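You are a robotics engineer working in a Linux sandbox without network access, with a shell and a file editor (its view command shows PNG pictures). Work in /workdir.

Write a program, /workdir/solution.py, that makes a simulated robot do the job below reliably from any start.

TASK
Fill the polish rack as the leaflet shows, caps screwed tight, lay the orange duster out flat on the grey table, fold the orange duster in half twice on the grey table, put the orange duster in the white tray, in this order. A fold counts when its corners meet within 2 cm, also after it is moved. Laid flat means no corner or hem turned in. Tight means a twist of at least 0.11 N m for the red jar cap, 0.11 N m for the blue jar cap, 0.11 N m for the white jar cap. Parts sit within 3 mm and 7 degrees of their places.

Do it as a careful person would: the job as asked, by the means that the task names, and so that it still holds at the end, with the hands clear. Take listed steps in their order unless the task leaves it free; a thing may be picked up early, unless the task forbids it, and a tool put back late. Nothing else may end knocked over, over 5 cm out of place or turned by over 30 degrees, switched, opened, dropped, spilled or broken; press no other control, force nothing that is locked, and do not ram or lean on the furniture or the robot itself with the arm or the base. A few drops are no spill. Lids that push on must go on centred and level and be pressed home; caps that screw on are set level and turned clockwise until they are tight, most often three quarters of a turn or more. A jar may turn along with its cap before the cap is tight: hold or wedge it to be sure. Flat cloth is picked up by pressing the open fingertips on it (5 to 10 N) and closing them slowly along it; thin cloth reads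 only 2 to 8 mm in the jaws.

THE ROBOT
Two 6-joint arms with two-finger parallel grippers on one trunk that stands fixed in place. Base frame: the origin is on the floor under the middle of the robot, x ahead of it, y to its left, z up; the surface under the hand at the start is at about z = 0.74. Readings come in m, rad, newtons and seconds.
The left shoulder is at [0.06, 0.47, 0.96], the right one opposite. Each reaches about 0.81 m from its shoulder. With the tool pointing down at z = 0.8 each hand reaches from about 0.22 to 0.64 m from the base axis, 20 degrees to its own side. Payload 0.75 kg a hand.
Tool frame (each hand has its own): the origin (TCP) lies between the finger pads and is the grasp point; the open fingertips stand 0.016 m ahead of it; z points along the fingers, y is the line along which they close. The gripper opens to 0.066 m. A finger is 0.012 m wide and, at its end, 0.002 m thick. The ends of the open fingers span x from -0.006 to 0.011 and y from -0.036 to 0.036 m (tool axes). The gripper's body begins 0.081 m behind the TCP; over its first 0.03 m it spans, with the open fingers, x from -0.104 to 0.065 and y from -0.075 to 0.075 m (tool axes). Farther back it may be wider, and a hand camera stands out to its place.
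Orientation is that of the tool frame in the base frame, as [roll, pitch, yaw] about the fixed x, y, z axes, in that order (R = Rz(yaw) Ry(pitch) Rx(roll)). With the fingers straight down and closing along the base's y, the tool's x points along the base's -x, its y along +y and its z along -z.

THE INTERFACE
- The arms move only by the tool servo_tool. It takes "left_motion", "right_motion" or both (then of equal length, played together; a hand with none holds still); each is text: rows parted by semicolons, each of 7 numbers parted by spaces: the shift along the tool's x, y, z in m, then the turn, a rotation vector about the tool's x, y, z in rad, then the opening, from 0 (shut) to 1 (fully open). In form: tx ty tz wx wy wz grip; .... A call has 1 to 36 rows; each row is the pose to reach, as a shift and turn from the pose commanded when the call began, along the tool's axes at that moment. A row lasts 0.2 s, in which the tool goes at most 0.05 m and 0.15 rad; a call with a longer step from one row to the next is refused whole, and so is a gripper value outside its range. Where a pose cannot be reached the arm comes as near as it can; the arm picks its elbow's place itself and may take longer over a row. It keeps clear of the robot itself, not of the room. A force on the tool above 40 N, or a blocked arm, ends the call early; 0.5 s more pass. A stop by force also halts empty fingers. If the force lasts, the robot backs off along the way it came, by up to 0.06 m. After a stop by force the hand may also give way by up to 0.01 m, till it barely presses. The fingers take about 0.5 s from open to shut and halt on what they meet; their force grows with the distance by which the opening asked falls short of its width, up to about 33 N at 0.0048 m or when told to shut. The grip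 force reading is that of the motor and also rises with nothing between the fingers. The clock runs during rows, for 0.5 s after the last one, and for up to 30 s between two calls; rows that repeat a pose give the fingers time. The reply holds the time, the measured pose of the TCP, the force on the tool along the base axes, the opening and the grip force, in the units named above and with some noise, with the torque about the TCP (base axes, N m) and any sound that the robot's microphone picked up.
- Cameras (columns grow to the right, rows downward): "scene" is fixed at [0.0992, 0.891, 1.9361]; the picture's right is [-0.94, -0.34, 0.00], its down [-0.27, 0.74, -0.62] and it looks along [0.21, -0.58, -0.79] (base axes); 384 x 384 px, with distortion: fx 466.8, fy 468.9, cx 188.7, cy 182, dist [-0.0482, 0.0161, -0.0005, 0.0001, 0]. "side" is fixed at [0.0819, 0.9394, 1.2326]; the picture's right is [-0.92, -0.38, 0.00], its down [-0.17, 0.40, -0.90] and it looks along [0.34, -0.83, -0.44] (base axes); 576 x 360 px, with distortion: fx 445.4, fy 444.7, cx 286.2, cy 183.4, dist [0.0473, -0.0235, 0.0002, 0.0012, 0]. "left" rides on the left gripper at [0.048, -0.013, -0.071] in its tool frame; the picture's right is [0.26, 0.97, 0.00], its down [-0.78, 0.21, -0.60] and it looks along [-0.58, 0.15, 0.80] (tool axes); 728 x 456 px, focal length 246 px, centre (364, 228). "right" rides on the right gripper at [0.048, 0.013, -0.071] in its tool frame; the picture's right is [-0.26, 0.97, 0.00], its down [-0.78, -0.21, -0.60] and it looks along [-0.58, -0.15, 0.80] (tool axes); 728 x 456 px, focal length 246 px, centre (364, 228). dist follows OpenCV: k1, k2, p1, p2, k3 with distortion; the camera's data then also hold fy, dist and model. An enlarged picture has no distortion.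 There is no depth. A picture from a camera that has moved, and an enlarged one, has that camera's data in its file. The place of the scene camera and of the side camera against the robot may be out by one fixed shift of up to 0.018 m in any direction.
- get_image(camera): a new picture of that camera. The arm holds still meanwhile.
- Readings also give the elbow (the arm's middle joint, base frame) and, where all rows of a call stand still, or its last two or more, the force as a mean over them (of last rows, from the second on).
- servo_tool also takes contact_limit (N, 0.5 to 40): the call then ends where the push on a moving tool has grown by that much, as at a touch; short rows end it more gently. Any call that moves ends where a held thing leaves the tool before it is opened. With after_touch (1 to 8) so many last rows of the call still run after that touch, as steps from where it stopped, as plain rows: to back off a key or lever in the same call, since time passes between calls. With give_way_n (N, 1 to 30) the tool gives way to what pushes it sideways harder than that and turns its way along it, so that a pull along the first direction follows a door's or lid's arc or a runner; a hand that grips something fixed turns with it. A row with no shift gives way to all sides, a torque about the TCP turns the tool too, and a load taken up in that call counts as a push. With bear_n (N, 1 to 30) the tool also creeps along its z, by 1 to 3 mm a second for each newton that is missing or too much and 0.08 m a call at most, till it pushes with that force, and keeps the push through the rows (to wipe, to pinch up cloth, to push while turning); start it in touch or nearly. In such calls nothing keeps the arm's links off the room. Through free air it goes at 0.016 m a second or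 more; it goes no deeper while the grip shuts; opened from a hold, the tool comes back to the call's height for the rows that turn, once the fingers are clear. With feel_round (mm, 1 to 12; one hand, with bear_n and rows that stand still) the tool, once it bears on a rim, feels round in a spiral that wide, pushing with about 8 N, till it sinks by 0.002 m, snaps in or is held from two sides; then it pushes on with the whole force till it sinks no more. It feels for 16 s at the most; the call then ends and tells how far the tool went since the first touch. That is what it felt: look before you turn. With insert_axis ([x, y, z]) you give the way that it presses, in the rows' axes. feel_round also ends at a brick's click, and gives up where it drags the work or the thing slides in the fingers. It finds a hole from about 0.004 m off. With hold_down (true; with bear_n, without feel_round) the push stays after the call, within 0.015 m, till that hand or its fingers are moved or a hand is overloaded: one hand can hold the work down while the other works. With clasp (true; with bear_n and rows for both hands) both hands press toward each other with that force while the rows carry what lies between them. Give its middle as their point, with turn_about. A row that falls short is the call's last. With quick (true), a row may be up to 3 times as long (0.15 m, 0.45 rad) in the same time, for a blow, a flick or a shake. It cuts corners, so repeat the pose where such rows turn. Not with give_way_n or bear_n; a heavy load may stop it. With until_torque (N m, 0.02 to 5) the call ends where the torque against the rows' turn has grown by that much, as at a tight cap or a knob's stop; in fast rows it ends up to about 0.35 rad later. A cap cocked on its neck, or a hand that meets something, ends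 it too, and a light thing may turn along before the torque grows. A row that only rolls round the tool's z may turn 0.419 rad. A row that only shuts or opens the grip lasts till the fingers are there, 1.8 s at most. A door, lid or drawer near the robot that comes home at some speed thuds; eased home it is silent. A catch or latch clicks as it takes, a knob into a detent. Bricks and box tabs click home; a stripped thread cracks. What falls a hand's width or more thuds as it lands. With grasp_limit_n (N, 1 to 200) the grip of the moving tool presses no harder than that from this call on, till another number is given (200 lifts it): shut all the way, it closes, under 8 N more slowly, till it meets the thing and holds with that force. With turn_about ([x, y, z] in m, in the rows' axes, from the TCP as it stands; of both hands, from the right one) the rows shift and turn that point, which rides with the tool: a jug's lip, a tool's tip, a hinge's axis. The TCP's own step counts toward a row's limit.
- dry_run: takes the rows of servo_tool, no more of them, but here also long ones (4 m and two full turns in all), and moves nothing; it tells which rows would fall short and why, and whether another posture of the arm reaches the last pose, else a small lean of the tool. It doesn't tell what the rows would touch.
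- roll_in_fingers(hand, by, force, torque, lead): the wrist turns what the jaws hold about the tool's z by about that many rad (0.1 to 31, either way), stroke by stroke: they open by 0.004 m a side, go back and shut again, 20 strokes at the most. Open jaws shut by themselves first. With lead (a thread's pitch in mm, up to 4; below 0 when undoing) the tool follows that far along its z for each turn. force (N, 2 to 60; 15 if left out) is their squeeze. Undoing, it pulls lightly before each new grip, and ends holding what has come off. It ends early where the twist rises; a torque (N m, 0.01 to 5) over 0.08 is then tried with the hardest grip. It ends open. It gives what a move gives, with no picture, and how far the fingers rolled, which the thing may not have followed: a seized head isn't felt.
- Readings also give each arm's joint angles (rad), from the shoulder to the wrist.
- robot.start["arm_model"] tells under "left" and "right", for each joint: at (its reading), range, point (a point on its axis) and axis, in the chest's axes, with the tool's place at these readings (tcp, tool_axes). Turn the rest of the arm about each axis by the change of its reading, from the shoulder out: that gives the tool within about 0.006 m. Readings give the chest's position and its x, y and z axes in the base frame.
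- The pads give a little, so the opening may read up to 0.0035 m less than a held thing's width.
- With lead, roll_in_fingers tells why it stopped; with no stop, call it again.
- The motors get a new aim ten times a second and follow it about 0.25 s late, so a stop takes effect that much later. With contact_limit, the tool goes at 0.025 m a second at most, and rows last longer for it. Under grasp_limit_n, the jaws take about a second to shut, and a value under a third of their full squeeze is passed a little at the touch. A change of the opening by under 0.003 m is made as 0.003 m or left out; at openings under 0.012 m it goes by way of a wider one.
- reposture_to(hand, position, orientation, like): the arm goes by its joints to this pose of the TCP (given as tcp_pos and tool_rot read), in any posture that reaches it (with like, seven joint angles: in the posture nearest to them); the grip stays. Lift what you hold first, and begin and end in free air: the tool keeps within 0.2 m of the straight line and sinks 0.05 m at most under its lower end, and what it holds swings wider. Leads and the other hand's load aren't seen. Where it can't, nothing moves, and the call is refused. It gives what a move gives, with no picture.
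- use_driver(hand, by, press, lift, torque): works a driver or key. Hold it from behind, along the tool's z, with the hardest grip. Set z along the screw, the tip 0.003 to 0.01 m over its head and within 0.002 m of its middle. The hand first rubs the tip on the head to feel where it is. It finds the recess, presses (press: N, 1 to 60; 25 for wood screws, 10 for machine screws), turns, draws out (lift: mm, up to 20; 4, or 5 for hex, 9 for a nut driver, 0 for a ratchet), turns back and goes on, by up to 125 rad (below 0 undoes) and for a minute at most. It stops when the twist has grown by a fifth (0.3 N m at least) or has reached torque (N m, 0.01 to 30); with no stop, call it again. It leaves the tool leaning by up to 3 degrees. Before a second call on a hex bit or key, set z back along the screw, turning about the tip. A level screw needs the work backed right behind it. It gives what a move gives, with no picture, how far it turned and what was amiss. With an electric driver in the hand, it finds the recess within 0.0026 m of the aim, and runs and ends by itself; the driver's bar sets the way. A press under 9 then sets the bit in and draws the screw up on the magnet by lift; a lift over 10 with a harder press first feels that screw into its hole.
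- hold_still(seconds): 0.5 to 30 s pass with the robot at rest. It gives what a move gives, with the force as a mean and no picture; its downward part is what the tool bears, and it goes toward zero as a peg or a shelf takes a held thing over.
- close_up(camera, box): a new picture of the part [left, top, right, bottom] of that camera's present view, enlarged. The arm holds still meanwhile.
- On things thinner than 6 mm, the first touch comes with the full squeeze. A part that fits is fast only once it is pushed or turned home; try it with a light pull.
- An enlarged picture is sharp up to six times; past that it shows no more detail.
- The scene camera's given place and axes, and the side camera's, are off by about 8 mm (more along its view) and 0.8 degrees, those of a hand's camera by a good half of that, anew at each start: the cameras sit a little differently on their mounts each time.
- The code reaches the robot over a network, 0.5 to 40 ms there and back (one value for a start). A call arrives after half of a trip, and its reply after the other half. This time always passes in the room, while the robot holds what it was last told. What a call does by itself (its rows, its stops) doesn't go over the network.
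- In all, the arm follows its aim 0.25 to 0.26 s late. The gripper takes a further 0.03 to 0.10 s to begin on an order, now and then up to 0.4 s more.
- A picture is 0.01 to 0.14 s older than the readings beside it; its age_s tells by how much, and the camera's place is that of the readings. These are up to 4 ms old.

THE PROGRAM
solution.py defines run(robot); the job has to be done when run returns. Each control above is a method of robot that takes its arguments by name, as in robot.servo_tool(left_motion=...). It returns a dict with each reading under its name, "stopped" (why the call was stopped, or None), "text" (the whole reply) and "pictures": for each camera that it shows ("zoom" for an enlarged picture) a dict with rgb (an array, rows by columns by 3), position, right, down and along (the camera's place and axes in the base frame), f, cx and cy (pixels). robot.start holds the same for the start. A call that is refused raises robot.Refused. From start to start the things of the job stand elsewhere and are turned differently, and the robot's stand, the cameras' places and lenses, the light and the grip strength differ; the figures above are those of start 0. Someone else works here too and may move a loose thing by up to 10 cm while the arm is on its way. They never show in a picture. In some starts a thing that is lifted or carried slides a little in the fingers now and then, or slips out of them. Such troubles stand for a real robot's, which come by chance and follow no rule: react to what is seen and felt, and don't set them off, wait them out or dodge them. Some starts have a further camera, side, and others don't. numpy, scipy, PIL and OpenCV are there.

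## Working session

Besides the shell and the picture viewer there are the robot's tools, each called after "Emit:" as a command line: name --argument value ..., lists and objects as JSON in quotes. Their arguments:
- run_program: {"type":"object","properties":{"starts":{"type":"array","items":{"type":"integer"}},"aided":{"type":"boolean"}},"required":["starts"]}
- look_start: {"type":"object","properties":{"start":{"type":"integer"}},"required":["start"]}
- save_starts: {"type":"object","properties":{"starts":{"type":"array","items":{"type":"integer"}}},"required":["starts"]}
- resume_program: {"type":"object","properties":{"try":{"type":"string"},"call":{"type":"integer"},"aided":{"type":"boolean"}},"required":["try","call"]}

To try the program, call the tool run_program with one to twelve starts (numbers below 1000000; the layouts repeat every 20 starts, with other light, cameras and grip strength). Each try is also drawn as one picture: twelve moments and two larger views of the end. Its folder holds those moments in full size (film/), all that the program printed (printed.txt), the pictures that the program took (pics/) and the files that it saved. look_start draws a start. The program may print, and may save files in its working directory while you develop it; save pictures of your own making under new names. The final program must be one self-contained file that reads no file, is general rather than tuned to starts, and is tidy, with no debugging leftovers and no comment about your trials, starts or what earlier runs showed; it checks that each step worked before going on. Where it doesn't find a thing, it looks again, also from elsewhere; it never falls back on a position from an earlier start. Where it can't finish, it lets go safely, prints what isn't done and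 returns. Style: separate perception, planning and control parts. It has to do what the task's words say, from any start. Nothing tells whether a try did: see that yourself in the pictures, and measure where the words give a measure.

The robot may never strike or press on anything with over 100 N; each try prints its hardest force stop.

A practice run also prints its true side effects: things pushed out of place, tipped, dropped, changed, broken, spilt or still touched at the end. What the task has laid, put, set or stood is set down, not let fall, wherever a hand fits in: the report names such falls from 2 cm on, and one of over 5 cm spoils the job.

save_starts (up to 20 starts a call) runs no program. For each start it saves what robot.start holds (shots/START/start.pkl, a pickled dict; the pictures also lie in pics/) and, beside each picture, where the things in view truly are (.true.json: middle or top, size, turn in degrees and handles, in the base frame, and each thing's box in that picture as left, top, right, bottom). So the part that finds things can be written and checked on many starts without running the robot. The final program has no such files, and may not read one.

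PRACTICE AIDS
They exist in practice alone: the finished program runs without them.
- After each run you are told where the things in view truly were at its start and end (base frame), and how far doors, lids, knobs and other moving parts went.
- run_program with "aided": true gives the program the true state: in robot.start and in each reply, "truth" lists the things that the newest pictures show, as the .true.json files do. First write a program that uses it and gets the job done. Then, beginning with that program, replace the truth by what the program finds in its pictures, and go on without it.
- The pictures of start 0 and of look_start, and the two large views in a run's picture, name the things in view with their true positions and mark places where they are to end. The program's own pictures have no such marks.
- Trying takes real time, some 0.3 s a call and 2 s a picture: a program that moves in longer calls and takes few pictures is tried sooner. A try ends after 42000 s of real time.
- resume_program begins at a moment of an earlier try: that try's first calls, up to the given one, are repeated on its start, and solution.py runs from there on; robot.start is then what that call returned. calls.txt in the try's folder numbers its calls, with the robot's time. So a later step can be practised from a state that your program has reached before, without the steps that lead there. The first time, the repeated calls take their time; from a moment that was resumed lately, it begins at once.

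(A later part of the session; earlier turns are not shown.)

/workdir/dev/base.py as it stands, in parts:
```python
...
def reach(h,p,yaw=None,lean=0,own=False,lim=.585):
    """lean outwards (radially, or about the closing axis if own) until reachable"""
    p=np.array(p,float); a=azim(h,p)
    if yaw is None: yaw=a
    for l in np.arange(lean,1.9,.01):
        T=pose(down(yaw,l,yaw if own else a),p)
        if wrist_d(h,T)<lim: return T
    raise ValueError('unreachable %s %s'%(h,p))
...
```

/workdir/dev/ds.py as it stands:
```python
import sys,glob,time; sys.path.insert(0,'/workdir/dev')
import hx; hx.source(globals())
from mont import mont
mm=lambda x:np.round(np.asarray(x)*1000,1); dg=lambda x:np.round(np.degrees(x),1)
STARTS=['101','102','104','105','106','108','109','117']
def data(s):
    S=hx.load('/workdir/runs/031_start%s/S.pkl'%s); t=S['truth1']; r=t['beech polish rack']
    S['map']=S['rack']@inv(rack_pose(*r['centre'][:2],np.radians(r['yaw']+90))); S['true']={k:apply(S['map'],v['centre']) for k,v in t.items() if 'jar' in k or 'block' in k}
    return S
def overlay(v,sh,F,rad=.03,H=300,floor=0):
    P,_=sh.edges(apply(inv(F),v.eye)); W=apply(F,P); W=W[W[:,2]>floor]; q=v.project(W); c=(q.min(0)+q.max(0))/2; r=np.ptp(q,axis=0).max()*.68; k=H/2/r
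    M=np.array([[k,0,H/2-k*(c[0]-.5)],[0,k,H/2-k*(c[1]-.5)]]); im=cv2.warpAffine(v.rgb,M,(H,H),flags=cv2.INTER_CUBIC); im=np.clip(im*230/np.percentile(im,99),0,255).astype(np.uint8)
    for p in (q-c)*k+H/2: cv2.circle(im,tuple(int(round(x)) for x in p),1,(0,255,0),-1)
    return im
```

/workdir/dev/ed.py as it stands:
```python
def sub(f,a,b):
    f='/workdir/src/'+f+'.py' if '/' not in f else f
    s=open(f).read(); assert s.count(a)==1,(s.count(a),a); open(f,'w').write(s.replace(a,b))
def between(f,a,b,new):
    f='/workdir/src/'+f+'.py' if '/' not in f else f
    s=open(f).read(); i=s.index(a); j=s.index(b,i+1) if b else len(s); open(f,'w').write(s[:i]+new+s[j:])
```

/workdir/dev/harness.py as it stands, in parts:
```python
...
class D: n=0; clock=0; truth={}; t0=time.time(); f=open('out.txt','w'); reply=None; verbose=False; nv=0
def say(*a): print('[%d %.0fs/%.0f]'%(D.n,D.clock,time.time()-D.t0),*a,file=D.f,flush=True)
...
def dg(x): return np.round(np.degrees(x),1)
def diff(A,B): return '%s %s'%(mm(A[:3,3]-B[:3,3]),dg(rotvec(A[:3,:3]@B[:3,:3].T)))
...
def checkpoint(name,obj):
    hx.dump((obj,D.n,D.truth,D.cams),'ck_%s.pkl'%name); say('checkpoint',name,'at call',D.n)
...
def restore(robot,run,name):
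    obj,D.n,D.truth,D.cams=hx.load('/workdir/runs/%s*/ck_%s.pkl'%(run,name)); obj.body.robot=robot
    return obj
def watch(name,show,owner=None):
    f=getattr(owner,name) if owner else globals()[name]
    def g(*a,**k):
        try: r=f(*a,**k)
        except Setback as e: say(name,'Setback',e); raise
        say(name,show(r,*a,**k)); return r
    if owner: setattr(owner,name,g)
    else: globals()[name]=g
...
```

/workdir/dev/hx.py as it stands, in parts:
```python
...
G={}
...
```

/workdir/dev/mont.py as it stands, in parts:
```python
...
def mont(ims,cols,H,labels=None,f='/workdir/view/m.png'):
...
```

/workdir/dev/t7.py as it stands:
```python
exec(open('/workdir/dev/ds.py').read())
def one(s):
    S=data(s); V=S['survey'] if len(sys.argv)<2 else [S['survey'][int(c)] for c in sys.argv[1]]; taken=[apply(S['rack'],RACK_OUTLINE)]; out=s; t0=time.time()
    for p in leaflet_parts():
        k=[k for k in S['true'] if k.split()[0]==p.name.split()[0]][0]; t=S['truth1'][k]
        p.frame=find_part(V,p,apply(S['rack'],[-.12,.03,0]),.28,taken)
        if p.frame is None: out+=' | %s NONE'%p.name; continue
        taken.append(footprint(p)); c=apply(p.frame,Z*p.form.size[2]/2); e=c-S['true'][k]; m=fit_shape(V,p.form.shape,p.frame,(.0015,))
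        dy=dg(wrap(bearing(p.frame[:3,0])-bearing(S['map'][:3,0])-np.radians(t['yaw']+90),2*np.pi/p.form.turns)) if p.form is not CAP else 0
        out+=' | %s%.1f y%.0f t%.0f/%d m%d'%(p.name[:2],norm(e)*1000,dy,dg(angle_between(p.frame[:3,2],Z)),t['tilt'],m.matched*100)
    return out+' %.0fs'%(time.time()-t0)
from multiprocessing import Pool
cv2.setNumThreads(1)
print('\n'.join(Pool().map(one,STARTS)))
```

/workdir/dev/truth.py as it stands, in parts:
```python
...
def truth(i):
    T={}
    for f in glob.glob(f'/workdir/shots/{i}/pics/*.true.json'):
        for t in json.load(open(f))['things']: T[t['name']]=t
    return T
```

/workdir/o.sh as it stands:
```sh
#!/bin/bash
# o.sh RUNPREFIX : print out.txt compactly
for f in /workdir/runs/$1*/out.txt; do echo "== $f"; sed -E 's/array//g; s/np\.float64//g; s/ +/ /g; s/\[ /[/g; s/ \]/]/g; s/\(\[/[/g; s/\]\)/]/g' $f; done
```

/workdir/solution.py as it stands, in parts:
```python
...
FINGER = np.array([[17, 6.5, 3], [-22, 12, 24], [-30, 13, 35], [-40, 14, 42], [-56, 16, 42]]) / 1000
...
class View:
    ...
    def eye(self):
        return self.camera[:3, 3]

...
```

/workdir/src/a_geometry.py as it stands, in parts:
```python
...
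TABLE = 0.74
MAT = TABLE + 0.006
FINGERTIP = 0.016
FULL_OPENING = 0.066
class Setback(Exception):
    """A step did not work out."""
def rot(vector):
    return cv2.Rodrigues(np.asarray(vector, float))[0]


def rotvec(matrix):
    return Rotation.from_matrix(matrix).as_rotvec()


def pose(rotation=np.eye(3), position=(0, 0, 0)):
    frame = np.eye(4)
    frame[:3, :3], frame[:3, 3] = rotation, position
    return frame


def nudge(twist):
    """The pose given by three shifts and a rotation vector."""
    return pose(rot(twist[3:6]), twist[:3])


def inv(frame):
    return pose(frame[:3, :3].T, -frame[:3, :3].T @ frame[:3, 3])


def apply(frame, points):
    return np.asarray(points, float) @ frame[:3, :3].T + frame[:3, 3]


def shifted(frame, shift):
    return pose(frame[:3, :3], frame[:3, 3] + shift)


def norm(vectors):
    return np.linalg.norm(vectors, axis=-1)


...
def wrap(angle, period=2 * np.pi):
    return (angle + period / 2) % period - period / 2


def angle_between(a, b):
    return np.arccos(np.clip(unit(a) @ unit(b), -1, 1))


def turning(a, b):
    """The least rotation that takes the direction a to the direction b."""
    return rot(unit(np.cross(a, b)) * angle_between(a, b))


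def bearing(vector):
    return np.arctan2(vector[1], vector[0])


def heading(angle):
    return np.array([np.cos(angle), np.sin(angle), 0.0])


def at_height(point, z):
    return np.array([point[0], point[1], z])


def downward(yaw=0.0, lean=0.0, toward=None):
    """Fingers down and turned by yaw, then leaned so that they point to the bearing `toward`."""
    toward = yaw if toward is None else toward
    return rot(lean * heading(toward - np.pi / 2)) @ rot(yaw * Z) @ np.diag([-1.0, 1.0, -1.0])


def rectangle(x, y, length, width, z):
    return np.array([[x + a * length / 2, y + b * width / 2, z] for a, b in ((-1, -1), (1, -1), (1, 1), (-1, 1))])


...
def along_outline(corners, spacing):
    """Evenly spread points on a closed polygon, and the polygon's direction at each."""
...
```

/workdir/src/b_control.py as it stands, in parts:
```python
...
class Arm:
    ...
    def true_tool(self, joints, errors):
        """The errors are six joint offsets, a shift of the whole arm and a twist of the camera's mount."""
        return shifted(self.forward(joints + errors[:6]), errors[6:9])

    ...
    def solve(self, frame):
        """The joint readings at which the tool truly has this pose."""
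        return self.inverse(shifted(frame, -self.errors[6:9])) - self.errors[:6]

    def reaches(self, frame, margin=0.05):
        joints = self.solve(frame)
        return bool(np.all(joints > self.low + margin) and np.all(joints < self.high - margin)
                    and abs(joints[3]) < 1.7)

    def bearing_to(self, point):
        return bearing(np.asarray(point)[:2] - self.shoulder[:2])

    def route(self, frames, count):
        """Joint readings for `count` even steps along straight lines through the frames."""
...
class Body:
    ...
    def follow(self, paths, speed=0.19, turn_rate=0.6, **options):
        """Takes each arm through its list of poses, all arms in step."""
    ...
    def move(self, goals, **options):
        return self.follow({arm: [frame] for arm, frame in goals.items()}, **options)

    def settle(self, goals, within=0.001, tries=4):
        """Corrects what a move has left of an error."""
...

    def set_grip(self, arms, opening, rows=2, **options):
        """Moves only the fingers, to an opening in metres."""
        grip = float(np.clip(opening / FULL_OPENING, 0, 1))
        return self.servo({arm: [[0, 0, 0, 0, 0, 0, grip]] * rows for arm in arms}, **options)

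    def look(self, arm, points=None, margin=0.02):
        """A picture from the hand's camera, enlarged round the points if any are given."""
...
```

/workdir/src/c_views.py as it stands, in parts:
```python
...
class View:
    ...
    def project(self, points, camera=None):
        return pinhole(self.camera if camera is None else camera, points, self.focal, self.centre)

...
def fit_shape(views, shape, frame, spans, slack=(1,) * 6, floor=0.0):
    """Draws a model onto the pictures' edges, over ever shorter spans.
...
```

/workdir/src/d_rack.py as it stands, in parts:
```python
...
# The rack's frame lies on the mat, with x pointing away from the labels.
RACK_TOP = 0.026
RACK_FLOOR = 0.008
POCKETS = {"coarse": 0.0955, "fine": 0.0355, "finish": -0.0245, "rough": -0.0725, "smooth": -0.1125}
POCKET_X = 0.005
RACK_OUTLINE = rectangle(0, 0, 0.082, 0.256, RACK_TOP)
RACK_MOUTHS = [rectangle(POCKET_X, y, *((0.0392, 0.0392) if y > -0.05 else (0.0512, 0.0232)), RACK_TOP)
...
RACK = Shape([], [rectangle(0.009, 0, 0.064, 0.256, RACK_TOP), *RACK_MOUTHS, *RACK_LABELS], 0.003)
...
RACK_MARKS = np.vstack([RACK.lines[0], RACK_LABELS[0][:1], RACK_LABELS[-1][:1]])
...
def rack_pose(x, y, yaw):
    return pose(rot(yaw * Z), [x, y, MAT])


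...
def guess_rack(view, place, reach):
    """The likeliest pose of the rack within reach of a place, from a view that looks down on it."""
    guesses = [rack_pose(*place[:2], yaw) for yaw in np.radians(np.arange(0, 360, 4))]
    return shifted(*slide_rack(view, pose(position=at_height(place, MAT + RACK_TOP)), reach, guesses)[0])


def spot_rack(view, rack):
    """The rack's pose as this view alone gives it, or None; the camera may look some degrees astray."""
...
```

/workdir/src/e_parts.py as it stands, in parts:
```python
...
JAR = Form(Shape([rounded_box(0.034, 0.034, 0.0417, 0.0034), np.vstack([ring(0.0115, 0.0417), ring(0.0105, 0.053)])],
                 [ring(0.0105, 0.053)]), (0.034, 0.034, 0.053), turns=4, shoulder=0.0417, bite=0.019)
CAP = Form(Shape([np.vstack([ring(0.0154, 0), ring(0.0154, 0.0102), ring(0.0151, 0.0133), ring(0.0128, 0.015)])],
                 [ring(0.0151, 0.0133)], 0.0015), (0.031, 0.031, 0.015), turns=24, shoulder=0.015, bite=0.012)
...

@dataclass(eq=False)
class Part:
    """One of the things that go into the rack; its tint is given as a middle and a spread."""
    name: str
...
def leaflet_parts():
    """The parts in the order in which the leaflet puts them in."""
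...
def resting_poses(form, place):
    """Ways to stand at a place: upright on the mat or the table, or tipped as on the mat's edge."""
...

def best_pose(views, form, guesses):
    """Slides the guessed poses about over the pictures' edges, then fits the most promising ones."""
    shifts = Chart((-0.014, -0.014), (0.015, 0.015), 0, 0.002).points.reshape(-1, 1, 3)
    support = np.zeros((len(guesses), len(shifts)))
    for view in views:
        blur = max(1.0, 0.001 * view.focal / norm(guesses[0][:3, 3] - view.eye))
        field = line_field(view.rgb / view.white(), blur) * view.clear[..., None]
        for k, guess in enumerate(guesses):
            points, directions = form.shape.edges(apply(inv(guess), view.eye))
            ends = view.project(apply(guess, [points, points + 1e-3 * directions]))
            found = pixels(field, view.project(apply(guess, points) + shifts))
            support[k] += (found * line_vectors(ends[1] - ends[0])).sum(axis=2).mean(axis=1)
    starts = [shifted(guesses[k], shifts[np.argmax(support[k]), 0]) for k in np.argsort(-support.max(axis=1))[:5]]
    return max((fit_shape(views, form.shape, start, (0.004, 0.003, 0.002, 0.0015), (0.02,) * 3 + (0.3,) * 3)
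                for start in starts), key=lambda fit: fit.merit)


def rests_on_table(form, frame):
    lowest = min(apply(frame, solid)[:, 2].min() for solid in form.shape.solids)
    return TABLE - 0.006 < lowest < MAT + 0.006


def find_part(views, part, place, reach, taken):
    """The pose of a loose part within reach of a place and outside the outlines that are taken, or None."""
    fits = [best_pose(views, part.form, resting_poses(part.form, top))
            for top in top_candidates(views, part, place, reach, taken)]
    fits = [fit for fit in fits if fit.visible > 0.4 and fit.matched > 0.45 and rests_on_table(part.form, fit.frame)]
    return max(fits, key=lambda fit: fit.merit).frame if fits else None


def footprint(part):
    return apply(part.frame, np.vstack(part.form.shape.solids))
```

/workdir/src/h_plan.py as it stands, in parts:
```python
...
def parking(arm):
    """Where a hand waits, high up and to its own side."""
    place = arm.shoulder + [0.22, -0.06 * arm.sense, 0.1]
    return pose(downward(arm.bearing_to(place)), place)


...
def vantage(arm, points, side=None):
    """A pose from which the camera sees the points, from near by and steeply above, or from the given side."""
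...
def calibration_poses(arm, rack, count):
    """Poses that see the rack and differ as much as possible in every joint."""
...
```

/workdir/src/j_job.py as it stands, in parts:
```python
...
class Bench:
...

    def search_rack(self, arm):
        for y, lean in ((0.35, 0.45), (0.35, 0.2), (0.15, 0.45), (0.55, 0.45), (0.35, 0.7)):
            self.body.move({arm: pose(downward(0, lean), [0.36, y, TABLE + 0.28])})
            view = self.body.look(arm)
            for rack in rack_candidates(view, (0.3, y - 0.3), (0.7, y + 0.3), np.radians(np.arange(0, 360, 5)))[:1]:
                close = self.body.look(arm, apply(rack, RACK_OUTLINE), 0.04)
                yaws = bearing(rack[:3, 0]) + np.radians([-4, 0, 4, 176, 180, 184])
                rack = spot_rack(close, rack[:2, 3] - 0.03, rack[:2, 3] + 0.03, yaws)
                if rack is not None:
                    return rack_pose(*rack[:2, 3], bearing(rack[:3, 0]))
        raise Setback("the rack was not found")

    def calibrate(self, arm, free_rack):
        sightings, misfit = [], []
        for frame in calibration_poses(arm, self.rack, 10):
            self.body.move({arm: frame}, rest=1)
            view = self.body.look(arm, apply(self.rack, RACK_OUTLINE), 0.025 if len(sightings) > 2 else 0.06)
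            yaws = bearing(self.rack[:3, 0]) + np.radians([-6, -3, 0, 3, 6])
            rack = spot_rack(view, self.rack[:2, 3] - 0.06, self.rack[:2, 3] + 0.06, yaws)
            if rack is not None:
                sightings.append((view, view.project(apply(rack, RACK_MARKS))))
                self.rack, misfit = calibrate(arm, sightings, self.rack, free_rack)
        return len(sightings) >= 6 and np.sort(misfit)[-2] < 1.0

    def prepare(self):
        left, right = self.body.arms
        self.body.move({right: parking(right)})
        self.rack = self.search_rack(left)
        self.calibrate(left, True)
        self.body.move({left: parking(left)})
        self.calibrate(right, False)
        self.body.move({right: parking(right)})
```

```bash
cd /workdir
cat > src/i_grips.py <<'E'
PAD = np.array([0.002, 0.0, FINGERTIP])
PALM = np.array(list(itertools.product(np.linspace(-0.104, 0.065, 9), np.linspace(-0.075, 0.075, 7), [-0.081])))


def hand_points(opening):
    """Points all over the fingers and the underside of the gripper's body."""
    depths = np.r_[FINGERTIP, np.arange(0.012, -0.06, -0.006)]
    halves, thicknesses = (np.interp(-depths, -FINGER[:, 0], FINGER[:, k]) for k in (1, 2))
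    fingers = [[PAD[0] + x * half, side * (opening / 2 + y * thick), z] for z, half, thick in zip(depths, halves, thicknesses)
               for x in (-1, 0, 1) for y in (0, 0.5, 1) for side in (-1, 1)]
    return np.vstack([fingers, PALM])


def clearance(points, boxes):
    """The least distance from the points to any of the (frame, size) boxes, which stand on their frames."""
    gaps = [norm(np.maximum(np.abs(apply(inv(frame), points) - size[2] / 2 * Z) - np.divide(size, 2), 0)).min()
            for frame, size in boxes]
    return min(gaps, default=1.0)


@dataclass
class Grip:
    """A way to hold a part: the tool's pose in the part's frame, the width held and the jaws' opening beforehand."""
    tool: np.ndarray
    width: float
    opening: float


def grips_on(form):
    """The ways to take a part by its sides, each with a cost."""
    quarters = max(4, form.turns)
    for k, lean, play in itertools.product(range(quarters), [0] if form is CAP else [0, -0.2, 0.2, -0.4, 0.4], (0.012, 0.007)):
        turn = downward(2 * np.pi * k / quarters, lean)
        width = form.size[1 - k % 2]
        pinched = (form.shoulder - form.bite / 2) * Z
        tool = pose(turn, pinched - turn @ (PAD - (form.bite / 2 - 0.004 * abs(lean)) * Z))
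        yield abs(lean) + 30 * (0.012 - play) + 5 * width, Grip(tool, width, width + play)


def posture_cost(arm, frame):
    """Grows toward the end of the arm's reach and of the wrist's roll; endless where the pose is out of reach."""
    if not (arm.reaches(frame, 0.03) and arm.reaches(shifted(frame, 0.05 * Z), -0.02)):
        return np.inf
    joints = arm.solve(frame)
    return 0.08 * joints[5] ** 2 + 2 * max(0, arm.low[2] + 0.35 - joints[2])


def choose_grip(arm, part, seat, boxes):
    """The best grip on a part, and the turn of its seat that goes with it."""
    def room(tool, opening):
        gap = clearance(apply(tool, hand_points(opening)), boxes)
        return np.inf if gap < 0.0015 else 80 * max(0, 0.007 - gap)

    seats = [seat @ pose(rot(2 * np.pi * k / part.form.turns * Z)) for k in range(part.form.turns)]
    best = (np.inf, None, None)
    for cost, grip in sorted(grips_on(part.form), key=lambda option: option[0]):
        taking = part.frame @ grip.tool
        cost += posture_cost(arm, taking)
        if cost < best[0]:
            cost += room(taking, grip.opening)
        for seat in seats if cost < best[0] else []:
            setting = seat @ grip.tool
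            total = cost + posture_cost(arm, setting)
            if total < best[0]:
                total += 0.1 * abs(arm.solve(setting)[5] - arm.solve(taking)[5]) + 0.5 * room(setting, grip.width + 0.006)
                best = min(best, (total, grip, seat), key=lambda option: option[0])
    if best[1] is None:
        raise Setback(f"there is no way to take the {part.name}")
    return best[1:]


def lowest_crossing(arm, goal, load, boxes):
    """The lowest level way over to a goal on which the hand and its load (points in the tool's frame) keep clear."""
    here, ways = arm.tool, []
    points = np.vstack([load, hand_points(arm.opening)])
    across = np.cross(Z, goal[:3, 3] - here[:3, 3])
    for swerve in (0, -0.25, 0.25, -0.5, 0.5):
        middle = shifted(arm.true_tool(arm.route([goal], 2)[0], arm.errors), swerve * across)
        tools = [arm.true_tool(joints, arm.errors) for joints in arm.route([middle, goal], 16)]
        swept = np.vstack([apply(pose(tool[:3, :3], tool[:3, 3] * [1, 1, 0]), points) for tool in [here, *tools]])
        for z in np.arange(max(here[2, 3], goal[2, 3]), TABLE + 0.2, 0.005):
            if clearance(swept[swept[:, 2] + z < TABLE + 0.09] + z * Z, boxes) > 0.011:
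                break
        way = [pose(frame[:3, :3], at_height(frame[:3, 3], z)) for frame in (here, middle, goal)]
        if all(arm.reaches(frame, -0.02) for frame in way):
            ways.append((z + 0.02 * abs(swerve), way))
    if not ways:
        raise Setback("there is no clear way to the rack")
    return min(ways, key=lambda option: option[0])[1]


E
cat > /tmp/e.py <<'E'
import sys; sys.path.insert(0,'/workdir/dev')
from ed import *
sub('src/i_grips.py','''    gaps = [norm(np.maximum(np.abs(apply(inv(frame), points) - size[2] / 2 * Z) - np.divide(size, 2), 0)).min()
            for frame, size in boxes]''','''    gaps = [norm(np.maximum(np.abs(apply(inv(frame), points) - size[2] / 2 * Z) - np.divide(size, 2), 0)).min(initial=1.0)
            for frame, size in boxes]''')
sub('src/e_parts.py','TABLE - 0.006 < lowest < MAT + 0.006','TABLE - 0.009 < lowest < MAT + 0.009')
sub('src/d_rack.py','RACK_TOP = 0.026\n','RACK_TOP = 0.026\nRACK_SIZE = (0.082, 0.256, RACK_TOP)\n')
sub('src/d_rack.py','rectangle(0, 0, 0.082, 0.256, RACK_TOP)','rectangle(0, 0, *RACK_SIZE)')
between('src/j_job.py','    def search_rack',None,'''    def search_rack(self, arm):
        for y, lean in ((0.35, 0.45), (0.35, 0.2), (0.15, 0.45), (0.55, 0.45), (0.35, 0.7), (-0.05, 0.6)):
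            self.body.move({arm: pose(downward(0, lean), [0.36, y, TABLE + 0.28])}, grip=1, rest=2)
            guess = guess_rack(self.body.look(arm), [0.5, y], 0.28)
            rack = spot_rack(self.body.look(arm, apply(guess, RACK_OUTLINE), 0.04), guess)
            if rack is not None:
                self.rack = rack_pose(*rack[:2, 3], bearing(rack[:3, 0]))
                return
        raise Setback("the rack was not found")

    def calibrate(self, arm, free_rack):
        """Views the rack from many postures; tells whether one set of the arm's errors explains nearly all views."""
        sightings, misfit = [], []
        for frame in calibration_poses(arm, self.rack, 10):
            if not arm.reaches(frame, 0):
                continue
            self.body.move({arm: frame}, rest=3)
            view = self.body.look(arm, apply(self.rack, RACK_OUTLINE), 0.025 if len(sightings) > 2 else 0.06)
            rack = spot_rack(view, self.rack)
            if rack is not None:
                sightings.append((view, view.project(apply(rack, RACK_MARKS))))
                self.rack, misfit = calibrate(arm, sightings, self.rack, free_rack)
        return len(sightings) >= 7 and np.sort(misfit)[-2] < 1.5

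    def prepare_left(self):
        left, right = self.body.arms
        self.body.move({right: parking(right)})
        for _ in range(3):
            self.search_rack(left)
            if self.calibrate(left, True):
                return
        raise Setback("the left arm could not be calibrated")

    def prepare_right(self):
        left, right = self.body.arms
        for _ in range(3):
            self.body.move({left: parking(left)})
            calibrated = self.calibrate(right, False)
            self.body.move({right: parking(right)})
            if calibrated:
                return
            self.search_rack(left)
        raise Setback("the right arm could not be calibrated")


''')
E
python /tmp/e.py
cat > src/k_rack_job.py <<'E'
class RackWork:
    """Fills the rack with the left hand."""

    def __init__(self, bench):
        self.bench, self.body, self.arm = bench, bench.body, bench.body.left
        self.parts = leaflet_parts()
        self.seated = []

    def seat(self, part):
        rise = JAR.size[2] - CAP_DEPTH if part.form is CAP else 0
        return self.bench.rack @ pose(position=[POCKET_X, POCKETS[part.pocket], RACK_FLOOR + rise])

    def obstacles(self, but=None):
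        boxes = [(self.seat(part) if part in self.seated else part.frame, part.form.size)
                 for part in self.parts if part is not but and part.frame is not None]
        return [(self.bench.rack, RACK_SIZE), *boxes]

    def rise(self):
        """Lifts the hand clear of everything on the mat."""
        lift = SAFE_HEIGHT - apply(self.arm.tool, PAD)[2]
        if lift > 0.004:
            self.body.move({self.arm: nearest_reachable(self.arm, shifted(self.arm.tool, lift * Z))}, speed=0.12)

    def survey(self, wanted):
        """Finds the rack and the loose parts, looking farther and from other sides until the wanted part shows."""
        self.rise()
        for widen, sides in ((0, (0.0, 2.2, -2.2)), (0.08, (3.1, 1.5, -1.5)), (0.16, (0.7, -0.7, 2.6))):
            ground = apply(self.bench.rack, along_outline(rectangle(-0.11, 0.03, 0.28 + widen, 0.36 + widen, 0.02), 0.06)[0])
            views = []
            for side in sides:
                self.body.move({self.arm: vantage(self.arm, ground, heading(side))}, grip=1, rest=2)
                views.append(self.body.look(self.arm, ground, 0.03))
            self.register_rack(views[-1])
            taken = [apply(self.bench.rack, RACK_OUTLINE)]
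            for part in self.parts:
                if part not in self.seated:
                    part.frame = find_part(views, part, ground.mean(axis=0), 0.28, taken)
                    taken += [] if part.frame is None else [footprint(part)]
            if wanted.frame is not None:
                return
        raise Setback(f"the {wanted.name} was not found")

    def register_rack(self, view):
        """Takes the rack's pose from a view; tells whether the view bore it out."""
        fit = fit_shape([view], RACK, self.bench.rack, (0.005, 0.003, 0.002, 0.0012), (0.02,) * 3 + (0.01, 0.01, 0.1))
        if fit.matched > 0.4 and fit.visible > 0.15:
            self.bench.rack = fit.frame
            return True
        return False

    def hover_over(self, part):
        """Brings the open hand over the part and looks, until the part stands where the hand expects it."""
        for _ in range(5):
            grip, seat = choose_grip(self.arm, part, self.seat(part), self.obstacles(part))
            taking = part.frame @ grip.tool
            hover = shifted(taking, -taking[:3, 2] * (SAFE_HEIGHT - apply(taking, PAD)[2]))
            self.rise()
            self.body.move({self.arm: nearest_reachable(self.arm, hover)}, grip=1, rest=2)
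            view = self.body.look(self.arm, footprint(part), 0.02)
            fit = best_pose([view], part.form, [part.frame, *resting_poses(part.form, apply(part.frame, part.form.size[2] * Z))], part.frame)
            if fit.matched < 0.5 or fit.visible < 0.5 or not rests_on_table(part.form, fit.frame):
                self.survey(part)
                continue
            moved, part.frame = norm(fit.frame[:3, 3] - part.frame[:3, 3]), fit.frame
            if moved < 0.008:
                return grip, seat
        raise Setback(f"the {part.name} could not be made out")

    def take(self, part, grip):
        """Grips the part and lifts it a little; returns its pose in the tool's frame."""
        taking = part.frame @ grip.tool
        gap = max(part.form.size[2] - part.form.shoulder - 0.008, 0) + part.form.bite + 0.005
        before = shifted(taking, -gap * taking[:3, 2])
        self.body.move({self.arm: shifted(before, -0.008 * taking[:3, 2])}, speed=0.1, grip=grip.opening / FULL_OPENING)
        self.body.settle({self.arm: before}, within=0.0015, tries=3)
        if self.body.creep(self.arm, taking, contact_limit=10):
            raise Setback(f"the fingers met something on their way to the {part.name}")
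        self.body.set_grip([self.arm], 0, grasp_limit_n=HOLDING_FORCE)
        self.check_hold(part, grip)
        held = inv(self.arm.tool) @ part.frame
        self.body.move({self.arm: shifted(self.arm.tool, 0.014 * Z)}, speed=0.06, rest=1)
        return self.see_in_hand(part, grip, held)

    def check_hold(self, part, grip):
        if not -0.005 < self.arm.opening - grip.width < 0.003:
            raise Setback(f"the {part.name} is not between the fingers")

    def see_in_hand(self, part, grip, held):
        self.check_hold(part, grip)
        expected = self.arm.tool @ squared_in_jaws(held, grip)
        view = self.body.look(self.arm, apply(expected, np.vstack(part.form.shape.solids)), 0.008)
        return inv(view.tool) @ fit_in_hand(view, part.form, expected).frame

    def carry(self, part, grip, held, seat):
        """Takes the part to just over its seat; returns its pose in the hand and the seat's, as seen there."""
        turn = inv(self.seat(part)) @ seat
        entry = (CAP_DEPTH if part.form is CAP else RACK_TOP - RACK_FLOOR) * Z
        goal = shifted(seat @ inv(held), entry + 0.013 * Z)
        load = apply(held, np.vstack([along_outline(rectangle(0, 0, *part.form.size[:2], z), 0.008)[0] for z in (0, 0.015)]))
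        way = lowest_crossing(self.arm, goal, load, self.obstacles(part))
        if self.body.move({self.arm: way[0]}, speed=0.1) or self.body.follow({self.arm: way[1:]}, speed=0.1):
            raise Setback(f"the way to the rack with the {part.name} was cut short")
        self.body.move({self.arm: shifted(goal, -0.004 * Z)}, speed=0.08, rest=2)
        if not self.register_rack(self.body.look(self.arm)):
            raise Setback("the rack is not where it was")
        return self.see_in_hand(part, grip, held), self.seat(part) @ turn

    def insert(self, part, grip, held, seat):
        home = seat @ inv(held)
        depth = RACK_TOP - RACK_FLOOR
        self.body.settle({self.arm: shifted(home, (depth + 0.003) * Z)}, within=0.0009)
        self.body.creep(self.arm, shifted(home, -0.001 * Z), contact_limit=8)
        if (self.arm.tool @ held)[2, 3] > seat[2, 3] + 0.006:
            raise Setback(f"the {part.name} does not go into its pocket")

    def screw_on(self, part, grip, held, seat):
        home = seat @ inv(held)
        self.body.settle({self.arm: shifted(home, (CAP_DEPTH + 0.003) * Z)}, within=0.0008)
        self.body.creep(self.arm, shifted(home, 0.002 * Z), contact_limit=5)

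    def let_go(self, grip):
        self.body.set_grip([self.arm], grip.width + 0.007)
        self.body.move({self.arm: shifted(self.arm.tool, -0.028 * self.arm.tool[:3, 2])}, speed=0.08)
        self.rise()

    def put_in(self, part):
        if part.frame is None:
            self.survey(part)
        grip, seat = self.hover_over(part)
        held = self.take(part, grip)
        held, seat = self.carry(part, grip, held, seat)
        (self.screw_on if part.form is CAP else self.insert)(part, grip, held, seat)
        self.let_go(grip)
        self.seated.append(part)


E
cat > /tmp/e.py <<'E'
import sys; sys.path.insert(0,'/workdir/dev')
from ed import *
sub('src/k_rack_job.py','class RackWork:','''SAFE_HEIGHT = MAT + 0.085
HOLDING_FORCE = 16


class RackWork:''')
sub('src/e_parts.py','\n\n@dataclass(eq=False)','CAP_DEPTH = 0.009\n\n\n@dataclass(eq=False)')
sub('src/e_parts.py','def best_pose(views, form, guesses):','def best_pose(views, form, guesses, like=np.eye(4)):')
sub('src/e_parts.py','''    return max((fit_shape(views, form.shape, start, (0.004, 0.003, 0.002, 0.0015), (0.02,) * 3 + (0.3,) * 3)
                for start in starts), key=lambda fit: fit.merit)
''','''    best = max((fit_shape(views, form.shape, start, (0.004, 0.003, 0.002, 0.0015), (0.02,) * 3 + (0.3,) * 3)
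                for start in starts), key=lambda fit: fit.merit)
    best.frame = turned_like(form, best.frame, like)
    return best


def turned_like(form, frame, like):
    """Of all the poses in which the part looks the same, the one that is nearest to `like`."""
    spin = bearing(frame[:3, :3].T @ like[:3, 0])
    return frame @ pose(rot((spin if form is CAP else spin - wrap(spin, 2 * np.pi / form.turns)) * Z))


def fit_in_hand(view, form, expected):
    """The pose of a held part, which may have slid or swivelled between the jaws."""
    fits = []
    for slide, swivel in ((0, 0), (0.004, 0), (0, -0.15), (0, 0.15)):
        start = view.tool @ nudge([0, 0, slide, 0, swivel, 0]) @ inv(view.tool) @ expected
        fits.append(fit_shape([view], form.shape, start, (0.004, 0.0025, 0.0015, 0.001), (0.01,) * 3 + (0.1,) * 3))
    best = max(fits, key=lambda fit: fit.merit)
    best.frame = turned_like(form, best.frame, expected)
    return best
''')
sub('src/i_grips.py','def posture_cost','''def squared_in_jaws(held, grip):
    """A part's pose in the tool's frame once the flat jaws have centred it and turned it square."""
    middle = apply(grip.tool, PAD - 0.008 * Z)
    turn = turning(held[:3, :3] @ grip.tool[:3, 1], Y) @ held[:3, :3]
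    return pose(turn, apply(held, middle) * [1, 0, 1] - turn @ middle)


def nearest_reachable(arm, frame):
    """The pose itself, or else the same with the fingers leaned outward as little as will do."""
    for lean in np.arange(0, 1.0, 0.04):
        turn = rot(lean * heading(arm.bearing_to(frame[:3, 3]) - np.pi / 2)) @ frame[:3, :3]
        leaned = pose(turn, apply(frame, PAD) - turn @ PAD)
        if arm.reaches(leaned, 0.01):
            return leaned
    raise Setback(f"the {arm.side} hand cannot reach {np.round(frame[:3, 3], 2)}")


def posture_cost''')
sub('src/b_control.py','    def set_grip','''    def creep(self, arm, goal, **options):
        """Goes the last short way to a goal, in steps that each make up for what the one before has missed."""
        start = arm.tool[:3, 3]
        for share in (0.45, 0.8, 1, 1):
            step = pose(goal[:3, :3], start + share * (goal[:3, 3] - start))
            if norm(step[:3, 3] - arm.tool[:3, 3]) > 0.001:
                stopped = self.move({arm: step}, speed=0.03, rest=1, **options)
                if stopped:
                    return stopped
        return None

    def set_grip''')
E
python /tmp/e.py
cat >> dev/harness.py <<'E'
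def run(robot):
    import traceback
    try: main(robot)
    except BaseException as e: say('EXC',repr(e)[:300],[(f.name,f.lineno) for f in traceback.extract_tb(e.__traceback__) if f.name not in('g','run','call','play')][-5:])
def part_truth(name):
    return [t for k,t in D.truth.items() if k.split()[0]==name.split()[0] and ('jar' in k or 'block' in k)][0]
def seat_error(p):
    t=part_truth(p.name); r=D.truth['beech polish rack']; c=apply(inv(rack_pose(*r['centre'][:2],np.radians(r['yaw']+90))),t['centre'])
    return mm(c-[POCKET_X,POCKETS[p.pocket],RACK_FLOOR+p.form.size[2]/2]),t['yaw']-r['yaw'],t['tilt'],{k:v for k,v in t.items() if k not in('name','box','centre','size','yaw','tilt','foot_top_z')},r['centre'][:2],r['yaw']
E
cat > exp/r1.py <<'E'
def fl(F): return '%s y%.0f t%.1f'%(mm(F[:3,3]),dg(bearing(F[:3,0])),dg(angle_between(F[:3,2],Z)))
watch('choose_grip',lambda r,a,p,*k:(p.name,fl(p.frame),'w',r[0].width,r[0].opening,dg(rotvec(r[0].tool[:3,:3]@np.diag([-1,1,-1]))),'roll',dg(a.solve(p.frame@r[0].tool)[5]),dg(a.solve(r[1]@r[0].tool)[5])))
watch('fit_in_hand',lambda r,v,f,e:(round(r.visible,2),round(r.matched,2),diff(inv(v.tool)@r.frame,inv(v.tool)@e)))
watch('creep',lambda r,b,a,g,**k:(r and r[:30],diff(a.tool,g),a.force),Body)
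watch('settle',lambda r,b,G,**k:[diff(a.tool,g) for a,g in G.items()],Body)
_rr=RackWork.register_rack
def rr(s,v):
    o=s.bench.rack; f=fit_shape([v],RACK,o,(0.005,.003,.002,.0012),(0.02,)*3+(0.01,0.01,0.1)); r=_rr(s,v); say('rack',r,round(f.visible,2),round(f.matched,2),diff(s.bench.rack,o)); return r
RackWork.register_rack=rr
def main(robot):
    b=restore(robot,'031_start104','ready'); w=RackWork(b); w.body=b.body
    for p in w.parts[:3]:
        w.put_in(p); b.body.look(w.arm); say('SEAT',p.name,seat_error(p))
    checkpoint('jars',w)
E
./build.py r1; grep checkpoint runs/031_start104/out.txt
```

```text
[47 88s/92] checkpoint ready at call 47
```

Emit:
resume_program --try "031_start104" --call 46 --aided true

```text
start 104: the program ran to its end; ended at 187 s after 76 calls; force stops 0; side effects: pol finish is still touched; picture: runs/032_start104/film.png
truly, at the start (base frame, m): coarse compound jar middle [0.435, 0.298, 0.773], turned -90.0 degrees; fine compound jar middle [0.435, 0.236, 0.773], turned -90.0 degrees; finish compound jar middle [0.307, 0.325, 0.77], turned 62.0 degrees; rough sanding block middle [0.4, 0.143, 0.774], turned -90.0 degrees; smooth sanding block middle [0.4, 0.189, 0.774], turned -90.0 degrees; red jar cap middle [0.365, 0.236, 0.753], turned 90.0 degrees; blue jar cap middle [0.444, 0.403, 0.753], turned -163.0 degrees; white jar cap middle [0.365, 0.298, 0.753], turned 90.0 degrees; orange duster middle [0.369, -0.39, 0.764], its own corners [[0.382, -0.372, 0.747], [0.442, -0.451, 0.75], [0.418, -0.355, 0.789], [0.276, -0.28, 0.782]], 32% lying open; grey table top [0.598, -0.055, 0.74], turned -90.0 degrees; linen tray top [0.653, -0.408, 0.744], turned -96.0 degrees; blue dish middle [0.397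, -0.397, 0.755], turned -90.0 degrees; hard rubber board middle [0.46, 0.255, 0.743], turned -90.0 degrees; beech polish rack middle [0.53, 0.255, 0.759], turned -90.0 degrees
truly, at the end (base frame, m): coarse compound jar middle [0.535, 0.352, 0.783], turned 0.0 degrees; fine compound jar middle [0.535, 0.291, 0.783], turned -89.0 degrees; finish compound jar middle [0.534, 0.232, 0.791], turned 90.0 degrees; rough sanding block middle [0.4, 0.143, 0.774], turned -90.0 degrees; smooth sanding block middle [0.4, 0.189, 0.774], turned -90.0 degrees; red jar cap middle [0.365, 0.236, 0.753], turned 90.0 degrees; blue jar cap middle [0.444, 0.403, 0.753], turned -163.0 degrees; white jar cap middle [0.365, 0.298, 0.753], turned 90.0 degrees; orange duster middle [0.369, -0.39, 0.764], its own corners [[0.382, -0.372, 0.747], [0.442, -0.451, 0.75], [0.418, -0.355, 0.789], [0.276, -0.28, 0.782]], 32% lying open; grey table top [0.598, -0.055, 0.74], turned -90.0 degrees; linen tray top [0.653, -0.408, 0.744], turned -96.0 degrees; beech polish rack middle [0.53, 0.255, 0.759], turned -90.0 degrees; hard rubber board middle [0.46, 0.255, 0.743], turned -90.0 degrees; blue dish middle [0.397, -0.397, 0.755], turned -90.0 degrees; polish leaflet middle [0.825, -0.055, 0.873], turned -90.0 degrees
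```

```bash
cd /workdir && ./o.sh 032 | cut -c1-220
```

```text
== /workdir/runs/032_start104/out.txt
[54 101s/60] rack True 1.0 0.71 [-0.1 -0.3 -0.2] [-0.2 0.1 -0.]
[54 101s/67] choose_grip ('coarse jar', '[432.2 291.9 744.8] y-1 t0.3', 'w', 0.034, 0.046, [-0., -0., -90.], 'roll', (-68.2), (11.3))
[60 118s/77] settle ['[0.8 -0.9 -0.] [0. 0. -0.4]']
[63 122s/80] creep (None, '[0.1 0.2 0.2] [-0.1 0.2 -0.]', [0.7, -1.2, 3.6])
[66 125s/84] fit_in_hand ((0.79), (0.82), '[0.2 -0.1 -0.4] [-0. 0.1 0.5]')
[70 131s/89] rack True 0.64 0.79 [0.2 0.4 0.4] [0.1 -0.1 0.]
[71 131s/90] fit_in_hand ((0.78), (0.88), '[-0.1 1. 0.4] [0.3 0.5 -0.1]')
[72 132s/91] settle ['[-0.5 0.1 0.6] [-0.3 0.2 0.2]']
[74 134s/94] call servo_tool {'contact_limit': 8} stopped in row 3 (left hand): the force on the tool changed by as much as was asked; the commanded pose now lies on the row's line, as far along as the tool got []
[74 134s/94] creep ('stopped in row 3 (left hand): ', '[-1.1 0.6 4.1] [0.4 0.6 -0.2]', [-3.2, 0.6, -2.2])
[78 138s/97] SEAT coarse jar ([0. , 1.5, 2.5], 90.0, 0, {}, [0.53, 0.255], -90.0)
[78 138s/97] choose_grip ('fine jar', '[431.7 230. 744.8] y-1 t0.6', 'w', 0.034, 0.046, [-0., -0., -90.], 'roll', (-60.1), (-71.8))
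[82 144s/101] settle ['[-0.5 0.5 -0.2] [0.2 0.1 0.]']
[86 148s/103] creep (None, '[-2.3 1.9 -2.8] [0.3 0.5 -0.3]', [5.2, -3.9, -1.4])
[89 151s/107] fit_in_hand ((0.76), (0.83), '[-0.2 -0.2 -0.8] [-0.1 -1.2 1.7]')
[93 155s/111] rack True 0.57 0.71 [0.1 0.1 0.3] [0.3 0.1 0.]
[94 155s/111] fit_in_hand ((0.76), (0.83), '[-0.1 -0.4 -0.] [-0.1 -0.1 1.6]')
[95 156s/112] settle ['[0.3 0.8 0.2] [-0.1 -0.2 0.2]']
[97 159s/115] call servo_tool {'contact_limit': 8} stopped in row 3 (left hand): the force on the tool changed by as much as was asked; the commanded pose now lies on the row's line, as far along as the tool got []
[97 159s/115] creep ('stopped in row 3 (left hand): ', '[-0. 0.2 4.1] [0.3 0.4 -0.1]', [1.8, -0.6, -0.2])
[101 162s/118] SEAT fine jar ([0. , 0.5, 2.5], 1.0, 0, {}, [0.53, 0.255], -90.0)
[101 162s/118] choose_grip ('finish jar', '[310.2 320.4 743.4] y-30 t10.8', 'w', 0.034, 0.046, [0., 0., 0.], 'roll', (20.2), (24.3))
[106 168s/122] settle ['[0.5 -0.1 -0.3] [-0. -0.1 -0.3]']
[110 173s/125] creep (None, '[0.8 0.2 -0.7] [0.1 0.2 0.]', [-0.7, 1.4, -7.1])
[113 176s/128] fit_in_hand ((0.77), (0.85), '[-0.5 0.6 -0.1] [-0.1 0.5 0.9]')
[117 181s/135] rack True 0.94 0.69 [-0.6 0.1 -0.6] [-0.2 -0.1 0.]
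[118 181s/135] fit_in_hand ((0.76), (0.87), '[0.3 0.9 0.2] [0. 0.2 0.5]')
[122 185s/139] settle ['[-1.3 0.8 -2.] [0.1 0.2 -0.2]']
[123 187s/141] call servo_tool {'contact_limit': 8} stopped in row 3 (left hand): the force on the tool changed by as much as was asked; the commanded pose now lies on the row's line, as far along as the tool got []
[123 187s/141] creep ('stopped in row 3 (left hand): ', '[-1.7 0.9 11.8] [0.1 0.1 0.1]', [-1.7, 1. , -0.4])
[123 187s/141] EXC Setback('the finish jar does not go into its pocket') [('main', 1320), ('put_in', 1229), ('insert', 1211)]
```

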